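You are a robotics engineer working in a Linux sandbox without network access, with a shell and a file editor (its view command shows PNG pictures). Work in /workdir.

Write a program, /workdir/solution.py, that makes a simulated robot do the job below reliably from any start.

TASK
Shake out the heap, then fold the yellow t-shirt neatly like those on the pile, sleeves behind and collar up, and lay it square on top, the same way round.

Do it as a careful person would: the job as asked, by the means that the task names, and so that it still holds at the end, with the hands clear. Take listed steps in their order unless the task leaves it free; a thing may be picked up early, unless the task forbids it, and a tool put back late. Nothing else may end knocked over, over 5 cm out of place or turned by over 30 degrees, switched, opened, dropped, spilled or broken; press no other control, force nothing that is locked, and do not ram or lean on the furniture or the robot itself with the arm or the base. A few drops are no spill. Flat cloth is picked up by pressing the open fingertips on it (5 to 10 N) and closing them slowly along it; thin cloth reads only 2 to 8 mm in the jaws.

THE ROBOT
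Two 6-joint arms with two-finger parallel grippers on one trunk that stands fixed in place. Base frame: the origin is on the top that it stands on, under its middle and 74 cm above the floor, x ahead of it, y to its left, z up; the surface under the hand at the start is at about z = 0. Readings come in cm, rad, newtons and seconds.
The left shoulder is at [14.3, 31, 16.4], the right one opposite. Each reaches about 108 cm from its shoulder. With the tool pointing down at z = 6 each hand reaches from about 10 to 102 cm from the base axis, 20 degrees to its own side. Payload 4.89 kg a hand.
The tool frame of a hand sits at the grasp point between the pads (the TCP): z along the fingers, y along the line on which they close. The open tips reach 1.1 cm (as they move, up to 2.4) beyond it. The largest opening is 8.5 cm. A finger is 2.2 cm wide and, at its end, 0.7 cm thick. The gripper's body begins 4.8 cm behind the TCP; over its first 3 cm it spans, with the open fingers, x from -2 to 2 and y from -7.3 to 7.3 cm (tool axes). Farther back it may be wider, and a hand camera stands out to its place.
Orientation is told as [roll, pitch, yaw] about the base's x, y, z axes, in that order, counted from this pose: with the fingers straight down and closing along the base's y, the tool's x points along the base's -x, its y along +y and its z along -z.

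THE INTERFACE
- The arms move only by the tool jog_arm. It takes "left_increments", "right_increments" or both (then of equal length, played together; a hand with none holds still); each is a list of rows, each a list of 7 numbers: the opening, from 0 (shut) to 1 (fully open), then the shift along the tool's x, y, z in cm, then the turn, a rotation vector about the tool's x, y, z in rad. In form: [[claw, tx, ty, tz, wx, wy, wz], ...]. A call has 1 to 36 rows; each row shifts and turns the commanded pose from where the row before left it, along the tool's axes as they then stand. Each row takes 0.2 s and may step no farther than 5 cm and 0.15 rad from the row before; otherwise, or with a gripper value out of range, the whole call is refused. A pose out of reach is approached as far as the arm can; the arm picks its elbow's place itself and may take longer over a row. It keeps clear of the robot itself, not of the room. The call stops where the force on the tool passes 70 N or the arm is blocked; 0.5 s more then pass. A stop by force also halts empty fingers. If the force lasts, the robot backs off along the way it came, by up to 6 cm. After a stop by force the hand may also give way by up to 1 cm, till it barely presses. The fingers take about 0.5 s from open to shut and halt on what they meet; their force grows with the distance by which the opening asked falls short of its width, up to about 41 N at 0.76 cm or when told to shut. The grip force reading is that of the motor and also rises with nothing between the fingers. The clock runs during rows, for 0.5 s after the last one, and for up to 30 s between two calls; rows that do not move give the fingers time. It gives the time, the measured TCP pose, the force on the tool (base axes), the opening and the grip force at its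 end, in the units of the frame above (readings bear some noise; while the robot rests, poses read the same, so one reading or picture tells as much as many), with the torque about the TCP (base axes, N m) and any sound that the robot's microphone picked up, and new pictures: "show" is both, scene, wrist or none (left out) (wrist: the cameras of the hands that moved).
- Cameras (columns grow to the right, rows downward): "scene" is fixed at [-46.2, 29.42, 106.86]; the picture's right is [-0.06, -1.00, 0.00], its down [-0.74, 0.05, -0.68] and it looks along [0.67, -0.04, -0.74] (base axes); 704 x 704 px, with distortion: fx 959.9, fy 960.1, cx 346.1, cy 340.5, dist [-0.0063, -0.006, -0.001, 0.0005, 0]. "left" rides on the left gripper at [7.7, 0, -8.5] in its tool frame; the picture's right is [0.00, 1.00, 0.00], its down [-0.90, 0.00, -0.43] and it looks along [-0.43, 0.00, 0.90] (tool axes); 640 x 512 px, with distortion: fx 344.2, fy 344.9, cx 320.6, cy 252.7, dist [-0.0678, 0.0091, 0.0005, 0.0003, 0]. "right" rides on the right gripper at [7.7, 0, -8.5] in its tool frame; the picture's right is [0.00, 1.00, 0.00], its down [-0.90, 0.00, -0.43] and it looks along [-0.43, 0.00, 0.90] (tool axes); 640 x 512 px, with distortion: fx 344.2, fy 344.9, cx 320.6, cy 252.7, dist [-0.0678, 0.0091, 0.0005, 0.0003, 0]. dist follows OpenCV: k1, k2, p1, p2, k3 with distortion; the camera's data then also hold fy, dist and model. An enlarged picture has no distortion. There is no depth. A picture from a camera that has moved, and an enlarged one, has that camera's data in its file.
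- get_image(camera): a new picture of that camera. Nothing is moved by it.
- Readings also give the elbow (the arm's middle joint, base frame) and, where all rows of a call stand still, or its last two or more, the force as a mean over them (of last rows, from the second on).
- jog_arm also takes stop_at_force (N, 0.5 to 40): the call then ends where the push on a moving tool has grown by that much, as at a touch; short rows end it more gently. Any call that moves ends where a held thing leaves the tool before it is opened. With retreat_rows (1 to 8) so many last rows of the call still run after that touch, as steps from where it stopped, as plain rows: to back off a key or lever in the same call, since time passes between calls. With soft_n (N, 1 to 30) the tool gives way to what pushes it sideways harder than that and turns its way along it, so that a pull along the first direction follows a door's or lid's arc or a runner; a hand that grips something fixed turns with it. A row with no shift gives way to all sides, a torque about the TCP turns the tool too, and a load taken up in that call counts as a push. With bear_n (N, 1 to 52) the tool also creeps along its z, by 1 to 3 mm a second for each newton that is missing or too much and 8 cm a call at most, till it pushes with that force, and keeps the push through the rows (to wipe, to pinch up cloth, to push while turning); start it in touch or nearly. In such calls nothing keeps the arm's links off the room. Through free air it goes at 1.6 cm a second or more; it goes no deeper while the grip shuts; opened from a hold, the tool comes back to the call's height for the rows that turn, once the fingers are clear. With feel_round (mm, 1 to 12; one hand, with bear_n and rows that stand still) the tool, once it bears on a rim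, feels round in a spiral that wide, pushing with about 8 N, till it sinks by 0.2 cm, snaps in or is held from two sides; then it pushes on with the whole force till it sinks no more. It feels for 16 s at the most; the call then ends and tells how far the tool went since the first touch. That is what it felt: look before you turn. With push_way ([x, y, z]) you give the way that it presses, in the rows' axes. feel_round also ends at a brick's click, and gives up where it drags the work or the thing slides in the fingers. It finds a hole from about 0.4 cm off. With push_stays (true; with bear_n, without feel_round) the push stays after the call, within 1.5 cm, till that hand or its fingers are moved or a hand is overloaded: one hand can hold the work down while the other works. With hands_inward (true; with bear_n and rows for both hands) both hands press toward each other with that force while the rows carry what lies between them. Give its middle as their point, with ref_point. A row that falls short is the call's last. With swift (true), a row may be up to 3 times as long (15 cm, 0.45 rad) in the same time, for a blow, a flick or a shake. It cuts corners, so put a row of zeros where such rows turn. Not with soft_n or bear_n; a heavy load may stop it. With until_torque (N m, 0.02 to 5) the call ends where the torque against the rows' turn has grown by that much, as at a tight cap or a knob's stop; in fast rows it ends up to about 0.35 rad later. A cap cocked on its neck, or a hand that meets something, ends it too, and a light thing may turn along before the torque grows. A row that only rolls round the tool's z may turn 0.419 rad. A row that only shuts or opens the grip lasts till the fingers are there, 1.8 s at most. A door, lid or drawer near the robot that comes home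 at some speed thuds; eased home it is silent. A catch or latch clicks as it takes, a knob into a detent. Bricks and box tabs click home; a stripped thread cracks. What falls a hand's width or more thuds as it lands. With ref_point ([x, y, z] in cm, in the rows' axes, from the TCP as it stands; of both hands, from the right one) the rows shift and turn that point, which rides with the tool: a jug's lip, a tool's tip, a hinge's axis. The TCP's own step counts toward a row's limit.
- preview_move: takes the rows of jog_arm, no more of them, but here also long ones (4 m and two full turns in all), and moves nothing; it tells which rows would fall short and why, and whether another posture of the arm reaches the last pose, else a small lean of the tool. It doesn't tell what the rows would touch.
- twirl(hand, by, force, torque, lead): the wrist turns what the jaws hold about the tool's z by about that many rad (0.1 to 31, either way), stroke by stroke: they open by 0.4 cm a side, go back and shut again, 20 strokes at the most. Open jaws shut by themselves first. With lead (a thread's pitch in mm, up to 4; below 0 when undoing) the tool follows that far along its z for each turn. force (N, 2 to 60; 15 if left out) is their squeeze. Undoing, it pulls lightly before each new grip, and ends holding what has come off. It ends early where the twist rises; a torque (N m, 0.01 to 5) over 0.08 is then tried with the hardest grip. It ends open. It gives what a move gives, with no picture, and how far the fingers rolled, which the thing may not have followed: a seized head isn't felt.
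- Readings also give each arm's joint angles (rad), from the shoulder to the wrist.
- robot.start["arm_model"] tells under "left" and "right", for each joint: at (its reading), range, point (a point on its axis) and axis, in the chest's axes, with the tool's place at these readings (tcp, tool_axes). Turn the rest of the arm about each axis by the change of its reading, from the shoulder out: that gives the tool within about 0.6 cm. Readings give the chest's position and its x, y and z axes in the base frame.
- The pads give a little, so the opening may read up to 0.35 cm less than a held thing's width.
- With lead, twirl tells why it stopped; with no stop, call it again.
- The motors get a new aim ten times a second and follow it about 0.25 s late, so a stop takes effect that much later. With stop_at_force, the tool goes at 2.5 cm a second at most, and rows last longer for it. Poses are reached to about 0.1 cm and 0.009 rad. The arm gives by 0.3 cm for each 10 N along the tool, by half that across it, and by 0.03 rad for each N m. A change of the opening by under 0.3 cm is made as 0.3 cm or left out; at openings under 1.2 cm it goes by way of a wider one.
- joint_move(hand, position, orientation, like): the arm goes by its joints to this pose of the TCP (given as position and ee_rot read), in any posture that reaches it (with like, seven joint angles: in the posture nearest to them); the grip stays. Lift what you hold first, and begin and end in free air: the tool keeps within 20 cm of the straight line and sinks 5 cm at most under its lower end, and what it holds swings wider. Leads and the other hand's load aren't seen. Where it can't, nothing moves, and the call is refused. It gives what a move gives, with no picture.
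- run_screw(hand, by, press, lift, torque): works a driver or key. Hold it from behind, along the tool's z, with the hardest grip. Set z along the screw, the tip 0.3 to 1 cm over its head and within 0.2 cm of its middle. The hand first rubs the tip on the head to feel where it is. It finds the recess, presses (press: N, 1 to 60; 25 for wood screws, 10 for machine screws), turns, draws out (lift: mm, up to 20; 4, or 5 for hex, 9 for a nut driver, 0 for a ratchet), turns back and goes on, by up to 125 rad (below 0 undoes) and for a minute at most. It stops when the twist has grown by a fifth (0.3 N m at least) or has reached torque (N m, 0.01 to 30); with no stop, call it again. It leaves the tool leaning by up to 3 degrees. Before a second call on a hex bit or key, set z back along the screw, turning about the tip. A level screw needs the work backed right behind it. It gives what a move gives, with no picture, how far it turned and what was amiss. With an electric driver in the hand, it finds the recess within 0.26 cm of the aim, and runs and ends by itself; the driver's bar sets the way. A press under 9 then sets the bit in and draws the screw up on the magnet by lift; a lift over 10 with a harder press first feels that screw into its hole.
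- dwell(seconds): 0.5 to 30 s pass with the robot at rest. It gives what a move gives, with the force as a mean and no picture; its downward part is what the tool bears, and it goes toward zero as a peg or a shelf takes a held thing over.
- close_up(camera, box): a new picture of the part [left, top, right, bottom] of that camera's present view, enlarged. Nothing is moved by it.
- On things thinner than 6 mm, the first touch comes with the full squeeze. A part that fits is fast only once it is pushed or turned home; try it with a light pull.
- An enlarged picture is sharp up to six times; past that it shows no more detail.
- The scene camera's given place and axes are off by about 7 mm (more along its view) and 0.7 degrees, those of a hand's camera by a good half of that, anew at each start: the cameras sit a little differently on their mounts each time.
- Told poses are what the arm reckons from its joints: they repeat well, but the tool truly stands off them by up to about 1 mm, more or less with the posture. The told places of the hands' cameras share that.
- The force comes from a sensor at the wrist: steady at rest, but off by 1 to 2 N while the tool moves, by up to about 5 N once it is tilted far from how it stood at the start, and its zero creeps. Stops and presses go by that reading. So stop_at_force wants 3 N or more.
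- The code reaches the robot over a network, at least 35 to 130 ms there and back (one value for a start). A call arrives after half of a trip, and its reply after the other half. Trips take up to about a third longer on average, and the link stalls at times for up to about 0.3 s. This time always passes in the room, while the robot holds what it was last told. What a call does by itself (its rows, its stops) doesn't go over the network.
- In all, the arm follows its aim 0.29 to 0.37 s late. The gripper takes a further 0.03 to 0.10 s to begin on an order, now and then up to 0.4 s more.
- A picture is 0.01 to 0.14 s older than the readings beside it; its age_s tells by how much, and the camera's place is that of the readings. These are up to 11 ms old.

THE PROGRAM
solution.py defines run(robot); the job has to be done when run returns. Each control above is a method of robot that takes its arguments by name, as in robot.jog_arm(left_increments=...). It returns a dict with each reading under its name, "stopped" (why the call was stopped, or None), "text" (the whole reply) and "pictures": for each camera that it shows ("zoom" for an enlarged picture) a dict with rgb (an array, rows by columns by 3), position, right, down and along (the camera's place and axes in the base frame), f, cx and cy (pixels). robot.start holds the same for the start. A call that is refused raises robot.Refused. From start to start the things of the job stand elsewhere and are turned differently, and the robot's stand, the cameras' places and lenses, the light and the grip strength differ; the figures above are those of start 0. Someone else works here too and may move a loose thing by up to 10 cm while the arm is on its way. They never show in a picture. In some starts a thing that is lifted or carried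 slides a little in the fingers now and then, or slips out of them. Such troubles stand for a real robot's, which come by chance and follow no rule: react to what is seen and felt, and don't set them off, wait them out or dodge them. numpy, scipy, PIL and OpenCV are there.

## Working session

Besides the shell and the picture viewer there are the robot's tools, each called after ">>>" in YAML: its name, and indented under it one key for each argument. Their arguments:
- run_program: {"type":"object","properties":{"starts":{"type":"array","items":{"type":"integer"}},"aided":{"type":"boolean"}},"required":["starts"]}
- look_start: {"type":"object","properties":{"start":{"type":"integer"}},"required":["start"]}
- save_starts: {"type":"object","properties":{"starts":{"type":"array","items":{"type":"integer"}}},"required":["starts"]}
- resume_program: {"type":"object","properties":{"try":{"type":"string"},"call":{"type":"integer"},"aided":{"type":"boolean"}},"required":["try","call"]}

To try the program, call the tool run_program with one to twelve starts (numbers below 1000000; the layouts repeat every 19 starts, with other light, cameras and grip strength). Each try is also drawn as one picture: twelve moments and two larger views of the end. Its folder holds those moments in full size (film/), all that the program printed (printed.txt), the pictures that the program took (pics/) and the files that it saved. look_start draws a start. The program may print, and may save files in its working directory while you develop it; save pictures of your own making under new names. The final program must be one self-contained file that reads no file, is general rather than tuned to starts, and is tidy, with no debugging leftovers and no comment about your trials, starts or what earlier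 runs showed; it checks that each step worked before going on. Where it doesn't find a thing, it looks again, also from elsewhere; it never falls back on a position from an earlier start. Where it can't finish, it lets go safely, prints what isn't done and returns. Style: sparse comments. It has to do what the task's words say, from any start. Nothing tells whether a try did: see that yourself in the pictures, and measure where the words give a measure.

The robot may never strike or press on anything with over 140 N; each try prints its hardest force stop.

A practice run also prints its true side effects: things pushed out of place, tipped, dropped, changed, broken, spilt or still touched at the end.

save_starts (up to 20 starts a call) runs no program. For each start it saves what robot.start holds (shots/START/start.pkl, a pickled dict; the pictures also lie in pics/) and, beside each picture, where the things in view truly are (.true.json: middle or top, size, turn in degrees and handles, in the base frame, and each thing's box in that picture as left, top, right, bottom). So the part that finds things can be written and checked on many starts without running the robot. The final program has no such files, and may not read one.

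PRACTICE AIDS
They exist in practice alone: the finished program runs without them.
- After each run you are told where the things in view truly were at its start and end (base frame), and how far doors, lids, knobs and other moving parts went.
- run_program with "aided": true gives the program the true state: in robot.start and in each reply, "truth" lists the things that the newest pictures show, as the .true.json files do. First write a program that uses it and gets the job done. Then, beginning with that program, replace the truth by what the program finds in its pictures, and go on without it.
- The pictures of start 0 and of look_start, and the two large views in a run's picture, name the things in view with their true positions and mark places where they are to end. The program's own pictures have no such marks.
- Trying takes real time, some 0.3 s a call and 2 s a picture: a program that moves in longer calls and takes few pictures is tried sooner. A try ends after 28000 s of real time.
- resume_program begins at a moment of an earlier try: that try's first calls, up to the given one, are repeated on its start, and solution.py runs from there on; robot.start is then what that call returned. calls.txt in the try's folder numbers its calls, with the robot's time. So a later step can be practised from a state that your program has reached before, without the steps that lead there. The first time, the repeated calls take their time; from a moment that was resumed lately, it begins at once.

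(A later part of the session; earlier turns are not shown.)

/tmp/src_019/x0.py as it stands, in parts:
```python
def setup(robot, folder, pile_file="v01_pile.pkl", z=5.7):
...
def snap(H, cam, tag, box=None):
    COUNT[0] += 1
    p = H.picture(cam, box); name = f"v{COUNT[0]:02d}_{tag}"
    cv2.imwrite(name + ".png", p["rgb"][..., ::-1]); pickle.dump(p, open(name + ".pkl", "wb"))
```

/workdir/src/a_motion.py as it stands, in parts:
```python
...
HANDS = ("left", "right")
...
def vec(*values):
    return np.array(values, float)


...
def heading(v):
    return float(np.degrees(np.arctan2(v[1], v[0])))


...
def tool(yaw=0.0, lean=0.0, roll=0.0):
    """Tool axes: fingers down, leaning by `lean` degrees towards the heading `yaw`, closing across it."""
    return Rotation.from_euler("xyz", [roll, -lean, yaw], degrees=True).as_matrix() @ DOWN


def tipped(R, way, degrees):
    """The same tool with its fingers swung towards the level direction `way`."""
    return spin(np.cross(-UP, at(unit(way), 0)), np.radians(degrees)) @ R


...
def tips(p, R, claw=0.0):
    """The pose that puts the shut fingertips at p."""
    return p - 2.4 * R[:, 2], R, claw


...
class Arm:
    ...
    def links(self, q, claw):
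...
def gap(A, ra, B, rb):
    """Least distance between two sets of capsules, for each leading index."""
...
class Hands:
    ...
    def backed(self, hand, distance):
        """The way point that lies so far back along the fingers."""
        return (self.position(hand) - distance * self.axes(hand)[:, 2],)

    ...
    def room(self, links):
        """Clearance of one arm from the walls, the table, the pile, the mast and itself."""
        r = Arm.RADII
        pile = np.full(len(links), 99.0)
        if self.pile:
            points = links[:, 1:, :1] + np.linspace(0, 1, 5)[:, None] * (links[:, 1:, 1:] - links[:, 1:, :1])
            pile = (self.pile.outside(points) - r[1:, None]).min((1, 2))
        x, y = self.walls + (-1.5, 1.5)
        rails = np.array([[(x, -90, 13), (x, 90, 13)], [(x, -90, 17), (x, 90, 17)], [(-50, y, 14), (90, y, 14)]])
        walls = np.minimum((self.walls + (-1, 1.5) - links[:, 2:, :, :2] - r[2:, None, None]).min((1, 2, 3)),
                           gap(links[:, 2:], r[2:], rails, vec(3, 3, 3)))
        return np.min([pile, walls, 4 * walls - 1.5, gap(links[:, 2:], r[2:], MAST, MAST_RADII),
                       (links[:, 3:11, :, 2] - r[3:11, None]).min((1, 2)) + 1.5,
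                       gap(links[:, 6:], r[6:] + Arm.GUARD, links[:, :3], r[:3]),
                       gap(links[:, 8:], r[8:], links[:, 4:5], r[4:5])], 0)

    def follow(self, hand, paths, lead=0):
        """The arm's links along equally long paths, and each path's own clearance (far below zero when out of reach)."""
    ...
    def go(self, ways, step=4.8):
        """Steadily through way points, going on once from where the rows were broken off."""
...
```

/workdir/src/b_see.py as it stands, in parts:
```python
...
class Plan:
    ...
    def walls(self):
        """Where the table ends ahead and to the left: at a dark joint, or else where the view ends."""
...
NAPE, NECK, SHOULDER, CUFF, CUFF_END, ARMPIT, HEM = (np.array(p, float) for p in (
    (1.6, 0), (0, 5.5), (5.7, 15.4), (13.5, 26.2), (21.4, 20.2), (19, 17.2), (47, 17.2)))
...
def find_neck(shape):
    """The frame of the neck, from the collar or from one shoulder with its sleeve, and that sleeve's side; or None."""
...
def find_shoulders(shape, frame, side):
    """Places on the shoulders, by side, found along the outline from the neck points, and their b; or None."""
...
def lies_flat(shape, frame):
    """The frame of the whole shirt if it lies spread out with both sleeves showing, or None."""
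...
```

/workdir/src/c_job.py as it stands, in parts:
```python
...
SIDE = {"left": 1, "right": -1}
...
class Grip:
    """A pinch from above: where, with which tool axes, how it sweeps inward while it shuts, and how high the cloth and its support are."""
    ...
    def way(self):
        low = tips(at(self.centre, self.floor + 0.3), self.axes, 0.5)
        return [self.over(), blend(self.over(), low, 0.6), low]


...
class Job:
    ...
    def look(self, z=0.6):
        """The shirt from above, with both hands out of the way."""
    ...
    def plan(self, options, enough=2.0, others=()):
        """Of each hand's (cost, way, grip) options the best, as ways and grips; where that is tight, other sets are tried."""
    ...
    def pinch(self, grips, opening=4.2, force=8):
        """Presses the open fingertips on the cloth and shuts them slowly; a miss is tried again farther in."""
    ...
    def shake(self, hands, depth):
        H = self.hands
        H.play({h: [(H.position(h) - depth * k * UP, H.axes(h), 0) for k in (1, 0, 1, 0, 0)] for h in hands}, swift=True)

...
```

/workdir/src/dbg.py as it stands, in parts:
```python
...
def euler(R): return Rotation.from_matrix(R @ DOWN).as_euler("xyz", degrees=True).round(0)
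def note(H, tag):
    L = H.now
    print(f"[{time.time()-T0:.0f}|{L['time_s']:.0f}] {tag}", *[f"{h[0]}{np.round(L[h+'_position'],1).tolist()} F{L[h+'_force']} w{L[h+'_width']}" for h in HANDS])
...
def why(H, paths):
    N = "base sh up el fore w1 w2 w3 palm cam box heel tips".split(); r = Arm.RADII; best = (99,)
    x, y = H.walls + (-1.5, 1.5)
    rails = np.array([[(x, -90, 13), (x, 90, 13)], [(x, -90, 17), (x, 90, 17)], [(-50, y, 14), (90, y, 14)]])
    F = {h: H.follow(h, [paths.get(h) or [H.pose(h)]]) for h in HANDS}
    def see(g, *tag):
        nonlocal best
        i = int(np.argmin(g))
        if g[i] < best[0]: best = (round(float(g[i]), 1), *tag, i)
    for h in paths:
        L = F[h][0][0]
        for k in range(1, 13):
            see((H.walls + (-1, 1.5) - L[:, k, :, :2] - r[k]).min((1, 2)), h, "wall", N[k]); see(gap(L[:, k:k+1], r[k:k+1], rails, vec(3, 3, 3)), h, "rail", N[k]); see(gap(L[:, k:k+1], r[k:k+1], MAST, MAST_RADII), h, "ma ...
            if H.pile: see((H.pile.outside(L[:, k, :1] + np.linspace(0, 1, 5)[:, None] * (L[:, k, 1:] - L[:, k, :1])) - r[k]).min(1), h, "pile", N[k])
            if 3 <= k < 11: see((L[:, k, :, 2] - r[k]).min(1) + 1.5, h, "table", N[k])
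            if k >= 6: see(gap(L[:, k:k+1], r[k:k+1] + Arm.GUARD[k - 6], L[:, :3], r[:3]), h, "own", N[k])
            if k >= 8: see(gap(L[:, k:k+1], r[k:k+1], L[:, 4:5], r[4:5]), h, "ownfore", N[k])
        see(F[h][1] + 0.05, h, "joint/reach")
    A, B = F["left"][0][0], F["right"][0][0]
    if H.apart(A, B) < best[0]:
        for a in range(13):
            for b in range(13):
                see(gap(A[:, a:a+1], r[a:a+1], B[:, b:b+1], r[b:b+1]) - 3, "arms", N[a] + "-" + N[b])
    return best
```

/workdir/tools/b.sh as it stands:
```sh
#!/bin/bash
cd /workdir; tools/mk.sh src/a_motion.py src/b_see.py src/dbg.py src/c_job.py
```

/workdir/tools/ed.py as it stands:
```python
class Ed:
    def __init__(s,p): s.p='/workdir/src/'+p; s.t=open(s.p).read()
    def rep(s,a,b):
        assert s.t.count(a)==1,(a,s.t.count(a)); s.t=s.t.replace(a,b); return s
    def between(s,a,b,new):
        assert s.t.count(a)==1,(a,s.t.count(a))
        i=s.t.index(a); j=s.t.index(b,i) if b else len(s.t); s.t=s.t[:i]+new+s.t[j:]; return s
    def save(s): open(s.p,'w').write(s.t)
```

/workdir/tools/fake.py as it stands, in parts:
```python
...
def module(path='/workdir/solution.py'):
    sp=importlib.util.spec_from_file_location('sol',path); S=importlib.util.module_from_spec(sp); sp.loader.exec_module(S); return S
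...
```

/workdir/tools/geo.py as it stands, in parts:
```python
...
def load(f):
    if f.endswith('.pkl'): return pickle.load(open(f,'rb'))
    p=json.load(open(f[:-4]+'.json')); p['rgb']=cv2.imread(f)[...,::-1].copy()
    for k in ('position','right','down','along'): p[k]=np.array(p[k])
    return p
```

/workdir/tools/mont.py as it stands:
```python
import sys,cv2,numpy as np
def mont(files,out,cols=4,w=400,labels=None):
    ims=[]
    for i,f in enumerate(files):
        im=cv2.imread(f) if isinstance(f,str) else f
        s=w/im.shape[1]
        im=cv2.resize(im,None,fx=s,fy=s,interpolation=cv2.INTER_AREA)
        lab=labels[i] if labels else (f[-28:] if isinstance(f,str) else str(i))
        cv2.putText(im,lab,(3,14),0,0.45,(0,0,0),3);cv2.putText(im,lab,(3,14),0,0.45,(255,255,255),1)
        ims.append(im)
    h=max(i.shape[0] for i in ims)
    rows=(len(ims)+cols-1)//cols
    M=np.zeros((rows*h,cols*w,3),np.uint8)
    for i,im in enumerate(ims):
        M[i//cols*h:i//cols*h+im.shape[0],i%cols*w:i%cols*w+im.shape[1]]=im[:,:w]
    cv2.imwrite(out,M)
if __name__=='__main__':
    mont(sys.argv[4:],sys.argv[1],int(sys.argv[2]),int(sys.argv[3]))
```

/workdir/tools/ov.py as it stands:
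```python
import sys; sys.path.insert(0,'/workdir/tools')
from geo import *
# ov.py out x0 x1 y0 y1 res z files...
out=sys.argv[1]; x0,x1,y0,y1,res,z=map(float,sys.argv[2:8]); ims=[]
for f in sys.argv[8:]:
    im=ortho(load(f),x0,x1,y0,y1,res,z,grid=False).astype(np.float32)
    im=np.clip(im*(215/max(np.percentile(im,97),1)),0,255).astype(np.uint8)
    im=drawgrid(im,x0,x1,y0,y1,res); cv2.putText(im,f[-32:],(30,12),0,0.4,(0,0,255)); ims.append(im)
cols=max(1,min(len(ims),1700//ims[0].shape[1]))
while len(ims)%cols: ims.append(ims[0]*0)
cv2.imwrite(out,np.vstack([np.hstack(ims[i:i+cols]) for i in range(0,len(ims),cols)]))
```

```bash
cd /workdir && cp -r src /tmp/src_022 && python3 - <<'EOF'
import sys; sys.path.insert(0,'tools')
from ed import Ed
e=Ed('a_motion.py')
e.rep("""        x, y = self.walls + (-1.5, 1.5)
        rails = np.array([[(x, -90, 13), (x, 90, 13)], [(x, -90, 17), (x, 90, 17)], [(-50, y, 14), (90, y, 14)]])
""","""        x, y = self.walls + (-1.5, 1.2)
        rails = np.array([[(*end, z), (x, y, z)] for end in ((x, -90), (-50, y)) for z in (13, 17)])
""")
e.rep("gap(links[:, 2:], r[2:], rails, vec(3, 3, 3))","gap(links[:, 2:], r[2:], rails, np.full(4, 3.0))")
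e.save()
e=Ed('dbg.py')
e.rep("""    x, y = H.walls + (-1.5, 1.5)
    rails = np.array([[(x, -90, 13), (x, 90, 13)], [(x, -90, 17), (x, 90, 17)], [(-50, y, 14), (90, y, 14)]])
""","""    x, y = H.walls + (-1.5, 1.2)
    rails = np.array([[(*end, z), (x, y, z)] for end in ((x, -90), (-50, y)) for z in (13, 17)])
""")
e.rep("vec(3, 3, 3)","np.full(4, 3.0)")
e.save()
EOF
tools/b.sh; cat > /tmp/t2.py <<'EOF'
import sys,pickle; sys.path.insert(0,'/workdir/tools')
from fake import *
from itertools import product
S=module()
class R: start=pickle.load(open('/workdir/shots/18/start.pkl','rb'))
H=S.Hands(R); H.walls=S.vec(64.3,55.5)
np.set_printoptions(precision=1,suppress=True,linewidth=200)
def best(h,s,x,y,z,leans,sides=(0,-12,12,-24,24),yaws=(0,-25,25)):
    opts=list(product(leans,sides,yaws))
    paths=[[S.tips(S.vec(40,y,30),S.tool(-90*s+yaw)),S.tips(S.vec(x,y,z),S.tipped(S.tool(-90*s+yaw,side),(1,0),lean))] for lean,side,yaw in opts]
    L,room=H.follow(h,paths,lead=5)
    plain=max((room[i],opts[i]) for i in range(len(opts)) if opts[i][1:]==(0,0))
    i=np.argmax(room); return f'{plain[0]:.1f}@{plain[1][0]} {room[i]:.1f}@{opts[i]}'
for lane in (18.5,23.5,26):
    H.walls=S.vec(64.3,55.5 if lane<20 else 65.5)
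    for half in (13,):
        print('lane',lane,'half',half)
        for x in (14,16,18,20):
            print('  low x',x,*(f'{h} '+best(h,s,x,lane+s*half,1.5,(-25,-35,-45,-55)) for h,s in S.SIDE.items()),sep=' | ')
        for x in (16,18,20):
            print('  high x',x,*(f'{h} '+best(h,s,x,lane+s*half,45,(-15,-25,-35,-45)) for h,s in S.SIDE.items()),sep=' | ')
        for x in (56,58,60):
            print('  far low x',x,*(f'{h} '+best(h,s,x,lane+s*half,1.5,(25,35,45,55)) for h,s in S.SIDE.items()),sep=' | ')
        for x in (56,58,60):
            print('  far high x',x,*(f'{h} '+best(h,s,x,lane+s*half,45,(15,25,35,45)) for h,s in S.SIDE.items()),sep=' | ')
EOF
python3 /tmp/t2.py; for s in 33 19 35; do grep -n get_image runs/022_start$s/calls.txt | head -8 | tr '\n' ' '; echo; done
```

```text
lane 18.5 half 13
  low x | 14 | left 2.8@-55 4.8@(-35, -24, 25) | right 6.4@-35 7.4@(-25, -12, -25)
  low x | 16 | left 3.2@-55 5.0@(-35, -24, 25) | right 6.9@-25 7.6@(-25, 0, -25)
  low x | 18 | left 4.7@-45 5.1@(-35, -24, 0) | right 7.8@-25 8.1@(-25, -12, 25)
  low x | 20 | left 4.9@-45 5.8@(-35, -24, 0) | right 7.8@-25 8.1@(-25, 12, -25)
  high x | 16 | left 7.7@-15 7.7@(-15, 0, -25) | right 8.9@-15 10.0@(-15, 0, -25)
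  high x | 18 | left 7.7@-15 7.7@(-15, 0, -25) | right 8.9@-15 10.0@(-15, 0, -25)
  high x | 20 | left 7.7@-15 7.7@(-15, 0, -25) | right 8.9@-15 10.0@(-15, 0, -25)
  far low x | 56 | left 4.2@35 5.4@(45, -12, 25) | right 4.2@35 5.4@(45, 12, 25)
  far low x | 58 | left 4.0@45 4.4@(45, -12, -25) | right 3.3@45 4.4@(45, 12, -25)
  far low x | 60 | left 3.2@55 3.5@(55, 0, 25) | right 2.6@55 3.5@(55, 0, 25)
  far high x | 56 | left 7.5@35 7.7@(35, -12, -25) | right 5.8@25 7.9@(35, 24, -25)
  far high x | 58 | left 6.0@45 6.1@(45, -24, -25) | right 4.6@35 6.1@(45, 24, -25)
  far high x | 60 | left 4.0@45 4.1@(45, -24, -25) | right 3.5@35 4.1@(45, 24, -25)
lane 23.5 half 13
  low x | 14 | left 1.7@-55 2.1@(-55, -24, 0) | right 7.8@-25 8.1@(-25, -12, 25)
  low x | 16 | left 3.3@-55 3.5@(-45, -24, 0) | right 7.8@-25 8.1@(-25, -12, 25)
  low x | 18 | left 3.8@-45 5.0@(-35, -24, 25) | right 7.8@-25 8.1@(-25, -12, 25)
  low x | 20 | left 4.9@-45 5.1@(-45, 0, -25) | right 7.8@-25 8.1@(-25, 12, -25)
  high x | 16 | left 9.9@-25 11.4@(-15, -12, -25) | right 8.9@-15 10.3@(-15, 0, -25)
  high x | 18 | left 11.0@-25 11.7@(-15, -12, -25) | right 8.9@-15 10.3@(-15, 0, -25)
  high x | 20 | left 11.0@-25 11.7@(-15, -12, -25) | right 8.9@-15 10.3@(-15, 0, -25)
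  far low x | 56 | left 4.2@35 5.0@(35, -24, -25) | right 4.0@35 5.4@(45, 12, 25)
  far low x | 58 | left 4.0@45 4.4@(45, -12, -25) | right 2.8@45 4.4@(45, 12, -25)
  far low x | 60 | left 3.2@55 3.5@(55, 0, 25) | right 2.1@45 3.5@(55, 0, 25)
  far high x | 56 | left 8.0@45 8.1@(45, -24, -25) | right 5.5@25 7.9@(45, 24, 0)
  far high x | 58 | left 6.0@45 6.1@(45, -24, -25) | right 4.2@35 6.1@(45, 24, -25)
  far high x | 60 | left 4.0@45 4.1@(45, -24, -25) | right 3.5@35 4.1@(45, 24, -25)
lane 26 half 13
  low x | 14 | left 0.7@-55 1.1@(-55, -24, 25) | right 7.8@-25 8.1@(-25, -12, 25)
  low x | 16 | left 2.6@-55 2.8@(-45, -24, 25) | right 7.8@-25 8.1@(-25, -12, 25)
  low x | 18 | left 3.8@-45 4.4@(-45, -12, 25) | right 7.8@-25 8.1@(-25, -12, 25)
  low x | 20 | left 4.8@-45 4.8@(-45, 0, 0) | right 7.8@-25 8.1@(-25, 12, -25)
  high x | 16 | left 9.1@-35 10.3@(-25, -12, -25) | right 8.9@-15 10.4@(-15, 0, -25)
  high x | 18 | left 9.7@-25 10.5@(-25, -12, -25) | right 8.9@-15 10.4@(-15, 0, -25)
  high x | 20 | left 11.0@-25 11.7@(-15, 24, 0) | right 8.9@-15 10.4@(-15, 0, -25)
  far low x | 56 | left 4.1@35 5.0@(35, -24, -25) | right 3.9@35 5.4@(45, 12, 25)
  far low x | 58 | left 3.9@45 4.4@(45, -12, -25) | right 2.6@45 4.4@(45, 12, -25)
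  far low x | 60 | left 3.2@55 3.5@(55, 0, 25) | right 2.1@45 3.5@(55, 0, 25)
  far high x | 56 | left 8.0@45 8.1@(45, -24, -25) | right 5.4@25 7.9@(45, 24, 0)
  far high x | 58 | left 6.0@45 6.1@(45, -24, -25) | right 4.0@35 6.1@(45, 24, -25)
  far high x | 60 | left 4.0@45 4.1@(45, -24, -25) | right 3.5@35 4.1@(45, 24, -25)
2:2 1.7 s get_image 4:4 4.0 s get_image 6:6 5.7 s get_image 9:9 9.0 s get_image 16:16 26.1 s get_image 24:24 46.6 s get_image 35:35 71.7 s get_image 45:45 94.2 s get_image 
2:2 2.8 s get_image 4:4 4.6 s get_image 6:6 7.2 s get_image 9:9 12.8 s get_image 18:18 34.8 s get_image 26:26 55.1 s get_image 37:37 85.5 s get_image 47:47 112.8 s get_image 
2:2 2.2 s get_image 4:4 4.6 s get_image 6:6 6.4 s get_image 9:9 10.6 s get_image 18:18 31.4 s get_image 26:26 51.0 s get_image 37:37 83.9 s get_image 47:47 107.7 s get_image 
```

```bash
cd /workdir && python3 tools/ov.py view/a.png 6 40 -6 52 14 1 runs/022_start24/v06_look.pkl runs/022_start28/v06_look.pkl runs/022_start33/v06_look.pkl runs/022_start35/v06_look.pkl runs/022_start37/v06_look.pkl runs/022_start19/v06_look.pkl
```

```text
(no output)
```

View /workdir/view/a.png

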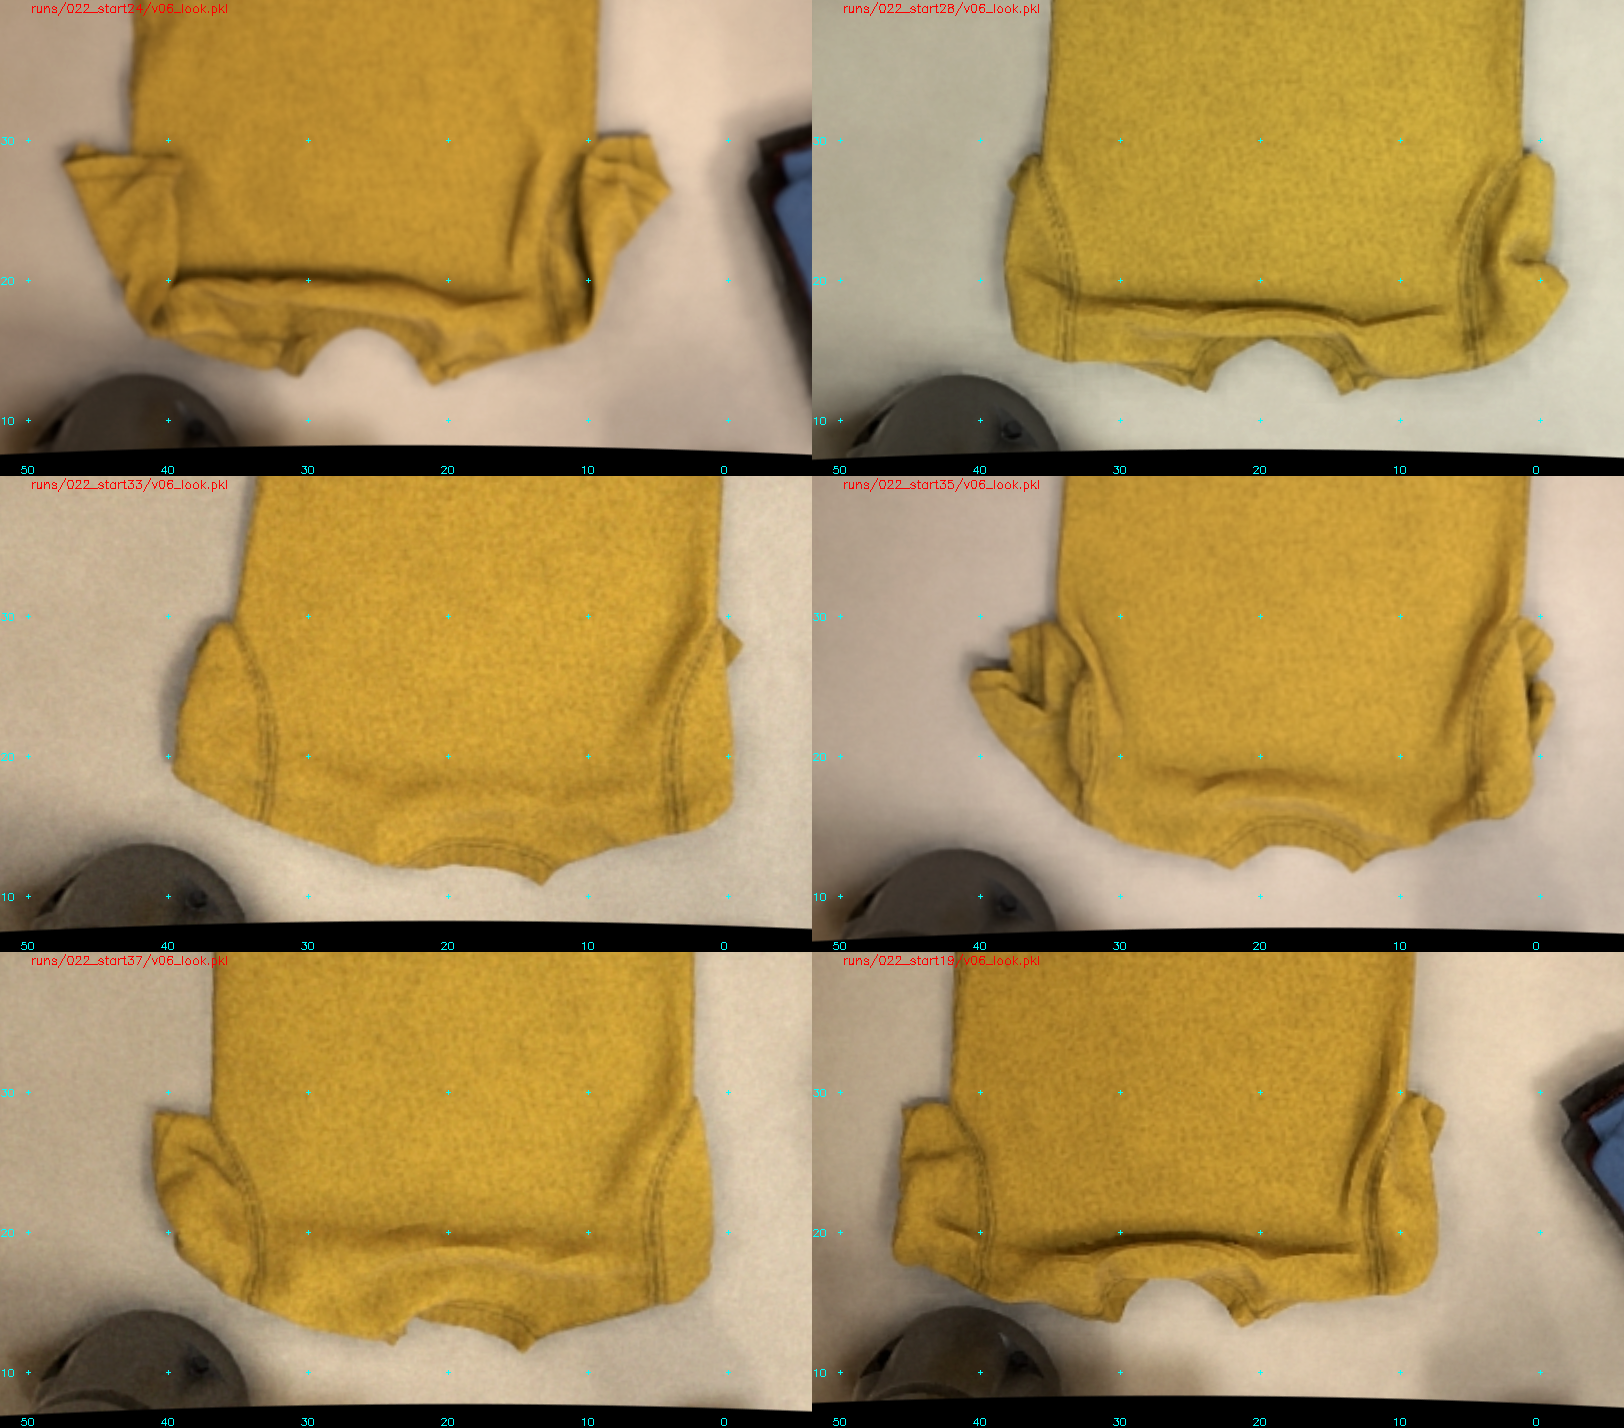

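```bash
cd /workdir && cat > src/x3.py <<'EOF'

def flipflop(job, shirt, ends, half, lateral, there=True):
    H = job.hands
    def pose(s, x, z, lean=0, claw=0):
        R = tool(25 * s * -1) if lateral else tool(-90 * s)
        return tips(vec(x, job.lane + s * (half - (2.2 if lateral else 0.5)), z), tipped(tipped(R, (0, 1), 0.4 * z * (s < 0)), (1, 0), lean), claw)
    options = {}
    for h, s in SIDE.items():
        inward = shirt.inward(ends[s], 3)
        options[h] = []
        for off, lean in product((0, -20, 20) if lateral else (0, -20, 20, -40, 40), (-35, -42, -25, -12, 0) if lateral else (0, 15, -15, 30, -30)):
            grip = Grip(ends[s] + (1.6 if lateral else 0.9) * inward, tool(heading(inward) - (0 if lateral else 90 * s) + off, lean), inward)
            options[h].append((abs(off) / 20 + abs(lean + 30 * lateral) / 25, grip.way() + [pose(s, 40, 50)], grip))
    grips = job.plan(options)[1]
    for h in HANDS: print(h, grips[h].centre.round(1), euler(grips[h].axes))
    job.pinch(grips, force=7)
    L = HEM[0] - 0.58 * (half - NECK[1]) - (1.4 if lateral else 0.8)
    W = H.walls[0]
    H.go({h: [H.backed(h, 10), pose(s, 36, L + 8, -5)] for h, s in SIDE.items()})
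    job.shake(HANDS, 8)
    if there:
        H.go({h: [pose(s, 17, L + 5, -25), pose(s, 17.5, L + 1, -25), pose(s, 36, 22, 0), pose(s, W - 10, 4.5, 25), pose(s, W - 7, 2, 30)] for h, s in SIDE.items()})
        snap(H, "scene", "out")
        H.go({h: [pose(s, W - 11, 12, 20), pose(s, W - 14, L + 6, 10)] for h, s in SIDE.items()})
        snap(H, "scene", "hang")
    H.go({h: [pose(s, W - 8, L + 5, 25), pose(s, W - 8, L + 1.5, 25), pose(s, 36, 21, -10), pose(s, 22, 5, -35), pose(s, 17.5, 1.8, -42)] for h, s in SIDE.items()})
    note(H, "flat")
    snap(H, "scene", "held")
    H.go({h: [pose(s, 17.5, 1.8, -42, 0.3), (None,), pose(s, 15.5, 1.8 + 2 * lateral, -48, 0.3), pose(s, 19, 10, -40, 0.3)] for h, s in SIDE.items()}, 3)


def run(robot):
    job, H = setup(robot, "022_start33" if robot.start["left_position"][1] < 19 else "022_start19")
    for lateral in (False, True):
        shirt = job.look()
        neck = find_neck(shirt)
        if not neck: print("no neck"); return
        lies_flat(shirt, neck[0])
        found = find_shoulders(shirt, *neck)
        print("shoulders", found)
        flipflop(job, shirt, *found, lateral)
    shirt = job.look()
    neck = find_neck(shirt)
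    if neck: lies_flat(shirt, neck[0])
EOF
sed -i 's/job.lane = .*/job.lane = float(np.clip(job.pile_edge(21, 29) + 29.5, 18.5, max(18.5, min(26, H.walls[1] - 35.5))))/' src/x0.py
tools/mk.sh src/a_motion.py src/b_see.py src/dbg.py src/c_job.py src/x0.py src/x3.py; ls runs/022_start33/*pile* runs/022_start19/*pile*; python3 -c "import ast;ast.parse(open('solution.py').read())"
```

```text
runs/022_start19/v01_pile.pkl
runs/022_start19/v01_pile.png
runs/022_start19/v12_pile.pkl
runs/022_start19/v12_pile.png
runs/022_start33/v01_pile.pkl
runs/022_start33/v01_pile.png
runs/022_start33/v11_pile.pkl
runs/022_start33/v11_pile.png
```

>>> resume_program:
  try: "022_start33"
  call: 35
  aided: true

```text
start 33: the program ran to its end; ended at 142 s after 30 calls; force stops 0; side effects: none; picture: runs/023_start33/film.png
truly, at the start (base frame, cm): yellow t-shirt middle [30.5, 26.7, 3.5], its own corners (two of the hem, then the upper outer ends) [[22.4, 27.7, 0.2], [30.2, 29.0, 0.1], [31.4, 16.7, 0.1], [24.9, 34.4, 0.3]], the middle of its top edge [39.3, 20.8, 0.2], 17% lying open
truly, at the end (base frame, cm): yellow t-shirt middle [34.6, 18.9, 0.7], its own corners (two of the hem, then the upper outer ends) [[58.1, 34.7, 1.7], [59.7, 2.0, 0.2], [27.8, 9.8, 0.1], [27.5, 30.4, 0.1]], the middle of its top edge [13.5, 18.8, 0.2], 78% lying open; folded blue t-shirt middle [14.9, -19.7, 5.2], turned -96.0 degrees; folded red t-shirt middle [15.0, -20.8, 3.1], turned -95.0 degrees; folded grey t-shirt middle [15.6, -20.4, 1.0], turned -97.0 degrees
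lane 18.5 pile [ 14.64556375 -20.44981397]
  v01_look area 1052
    truth H [[39.4, 4.7, 1.3], [55.8, -16.1, 0.7]] S [[27.8, -2.4, 0.2], [55.3, 37.3, 1.6]] N [37.0, 24.2, 0.2] open 0.59 top 2.9
    truth blue [14.9, -19.7, 5.2] -6.0
    neck fits [0.46, 0.7, 0.35]
    flat? sides 5.99 hem [30.  39.9] sleeves -26.9 23.1 [36.5 24.7] -40.5
shoulders ({-1: array([31.16134932, 11.65073298]), 1: array([48.37974786, 32.54182399])}, np.float64(13.33))
    choose: room 4.1 cost 0.6
left [48.9 31.8] [   0.   15. -148.]
right [32.  11.4] [ 0.  0. 72.]
[655|86] pinched l[48.7, 31.6, 2.8] F[1.6, -1.4, 7.2] w0.82 r[32.2, 11.4, 2.6] F[1.1, -0.8, 6.4] w0.23
[825|103] flat l[19.0, 31.4, 3.7] F[0.1, -4.2, -0.7] w0.23 r[18.8, 5.8, 3.8] F[0.4, -0.4, 0.4] w0.23
  v05_look area 1525
    truth H [[58.6, 32.1, 0.9], [59.0, 1.4, 1.0]] S [[22.7, 6.1, 0.2], [22.6, 36.3, 0.1]] N [12.5, 18.4, 0.2] open 0.84 top 3.9
    neck fits [0.34, 0.92, 0.99]
    flat? sides 0.93 hem [45.7 47. ] sleeves -18.4 21.3 [11.3 18.3] -0.5
shoulders ({1: array([15.12531722, 32.05693137]), -1: array([15.19232865,  4.75260519])}, np.float64(13.33))
    choose: room 3.4 cost 0.7
left [16.6 31.6] [ -0.  42. -18.]
right [16.7  5.2] [-0. 35. 17.]
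[951|121] pinched l[17.5, 31.2, 2.7] F[-0.6, -6.6, 7.1] w0.76 r[17.4, 5.7, 2.7] F[0.1, 4.1, 8.7] w0.36
[1100|138] flat l[19.1, 29.6, 3.7] F[0.5, -3.1, -0.5] w0.36 r[19.1, 7.4, 3.6] F[0.0, -0.2, 0.8] w0.33
  v09_look area 1411
    truth H [[58.1, 34.7, 1.7], [59.7, 2.0, 0.2]] S [[27.8, 9.8, 0.1], [27.5, 30.4, 0.1]] N [13.5, 18.8, 0.2] open 0.78 top 3.1
    neck fits [0.74, 0.91, 0.92]
```

>>> resume_program:
  try: "022_start19"
  call: 37
  aided: true

```text
start 19: the program crashed; ended at 120 s after 15 calls; force stops 0; side effects: paint tee is still touched; picture: runs/024_start19/film.png
truly, at the start (base frame, cm): yellow t-shirt middle [27.6, 47.9, 3.5], its own corners (two of the hem, then the upper outer ends) [[19.7, 49.9, 0.2], [27.5, 50.3, 0.1], [27.3, 37.9, 0.1], [23.0, 56.2, 0.3]], the middle of its top edge [35.7, 41.1, 0.2], 17% lying open; folded blue t-shirt middle [22.9, -15.4, 5.2], turned -59.0 degrees; folded red t-shirt middle [23.5, -15.9, 3.1], turned -58.0 degrees; folded grey t-shirt middle [23.7, -15.1, 1.0], turned -61.0 degrees
truly, at the end (base frame, cm): yellow t-shirt middle [33.1, 25.2, 0.5], its own corners (two of the hem, then the upper outer ends) [[58.1, 39.2, 0.6], [58.6, 7.5, 0.6], [21.6, 9.7, 0.1], [23.9, 40.8, 0.1]], the middle of its top edge [11.8, 25.8, 0.2], 88% lying open; folded grey t-shirt middle [23.7, -15.1, 1.0], turned -61.0 degrees; folded blue t-shirt middle [22.9, -15.4, 5.2], turned -59.0 degrees; folded red t-shirt middle [23.5, -15.9, 3.1], turned -58.0 degrees
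lane 26.0 pile [ 23.04964831 -15.42807517]
  v01_look area 1029
    truth H [[36.4, 8.4, 0.7], [54.5, -16.7, 0.3]] S [[26.2, 1.7, 0.3], [55.5, 38.9, 0.5]] N [37.6, 27.5, 0.2] open 0.6 top 2.9
    truth blue [22.9, -15.4, 5.2] 31.0
    neck fits [0.35, 0.69, 0.23]
    flat? sides 6.20 hem [30.1 41.7] sleeves -26.5 21.4 [37.5 28.3] -46.1
shoulders ({-1: array([30.85453779, 15.45758408]), 1: array([50.15903674, 34.61072128])}, np.float64(13.33))
    choose: room 1.8 cost 1.1
left [50.5 33.8] [   0.   15. -159.]
right [31.7 15.1] [ 0.  0. 66.]
[858|100] pinched l[50.3, 33.6, 2.9] F[-0.5, 0.3, 6.8] w0.61 r[31.8, 15.1, 2.7] F[1.3, -0.5, 6.5] w0.68
[1057|118] flat l[19.0, 38.9, 3.8] F[-0.4, -0.9, 1.1] w0.29 r[19.0, 13.3, 3.7] F[-0.3, 0.1, 0.8] w0.29
stopped: stopped in row 4 (left hand): the arm was blocked (arm near the robot's body); the commanded pose is now the measured one
fell short 9.1 time_s: 120.3
left_position: [18.26, 38.79, 3.52]
left_ee_rot: [-0.777, -0.002, -1.571]
left_force: [-0.5, -0.8, 0.7]
left_wrist_torque: [0.08, -0.11, -0.15]
left_width: 2.59
left_finger_force: 0.1
left_joint angles: [-0.365, -0.122, 0.0, 2.606, 1.742, 1.822, -1.838]
left_elbow: [1.4, 39.49, 58.59]

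Traceback (most recent call last):
  File "solution.py", line 1378, in run
    flipflop(job, shirt, *found, lateral)
    ~~~~~~~~^^^^^^^^^^^^^^^^^^^^^^^^^^^^^
  File "solution.py", line 1366, in flipflop
    H.go({h: [pose(s, 17.5, 1.8, -42, 0.3), (None,), pose(s, 15.5, 1.8 + 2 * lateral, -48, 0.3), pose(s, 19, 10, -40, 0.3)] for h, s in SIDE.items()}, 3)
    ~~~~^^^^^^^^^^^^^^^^^^^^^^^^^^^^^^^^^^^^^^^^^^^^^^^^^^^^^^^^^^^^^^^^^^^^^^^^^^^^^^^^^^^^^^^^^^^^^^^^^^^^^^^^^^^^^^^^^^^^^^^^^^^^^^^^^^^^^^^^^^^^^^^^^
  File "solution.py", line 328, in go
    raise Trouble("an arm was held up")
<run_path>.Trouble: an arm was held up
```

```bash
ls -ld --time-style=full-iso /workdir/runs/02[3-9]*/* | awk '{print $7,$9}' | grep -E "printed|v01.*png|solution"
```

```text
13:58:28.686165237 /workdir/runs/023_start33/printed.txt
13:39:47.494215589 /workdir/runs/023_start33/solution.py
13:48:59.890190781 /workdir/runs/023_start33/v01_look.png
14:18:31.714111211 /workdir/runs/024_start19/printed.txt
14:00:30.222398831 /workdir/runs/024_start19/solution.py
14:12:46.274126724 /workdir/runs/024_start19/v01_look.png
```

```bash
cd /workdir && python3 tools/mont.py view/m.png 4 500 runs/023_start33/v02_out.png runs/023_start33/v03_hang.png runs/023_start33/v04_held.png runs/023_start33/v05_look.png runs/023_start33/v06_out.png runs/023_start33/v07_hang.png runs/023_start33/v08_held.png runs/023_start33/v09_look.png runs/024_start19/v02_out.png runs/024_start19/v03_hang.png runs/024_start19/v04_held.png runs/024_start19/film/11*.png
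```

```text
(no output)
```

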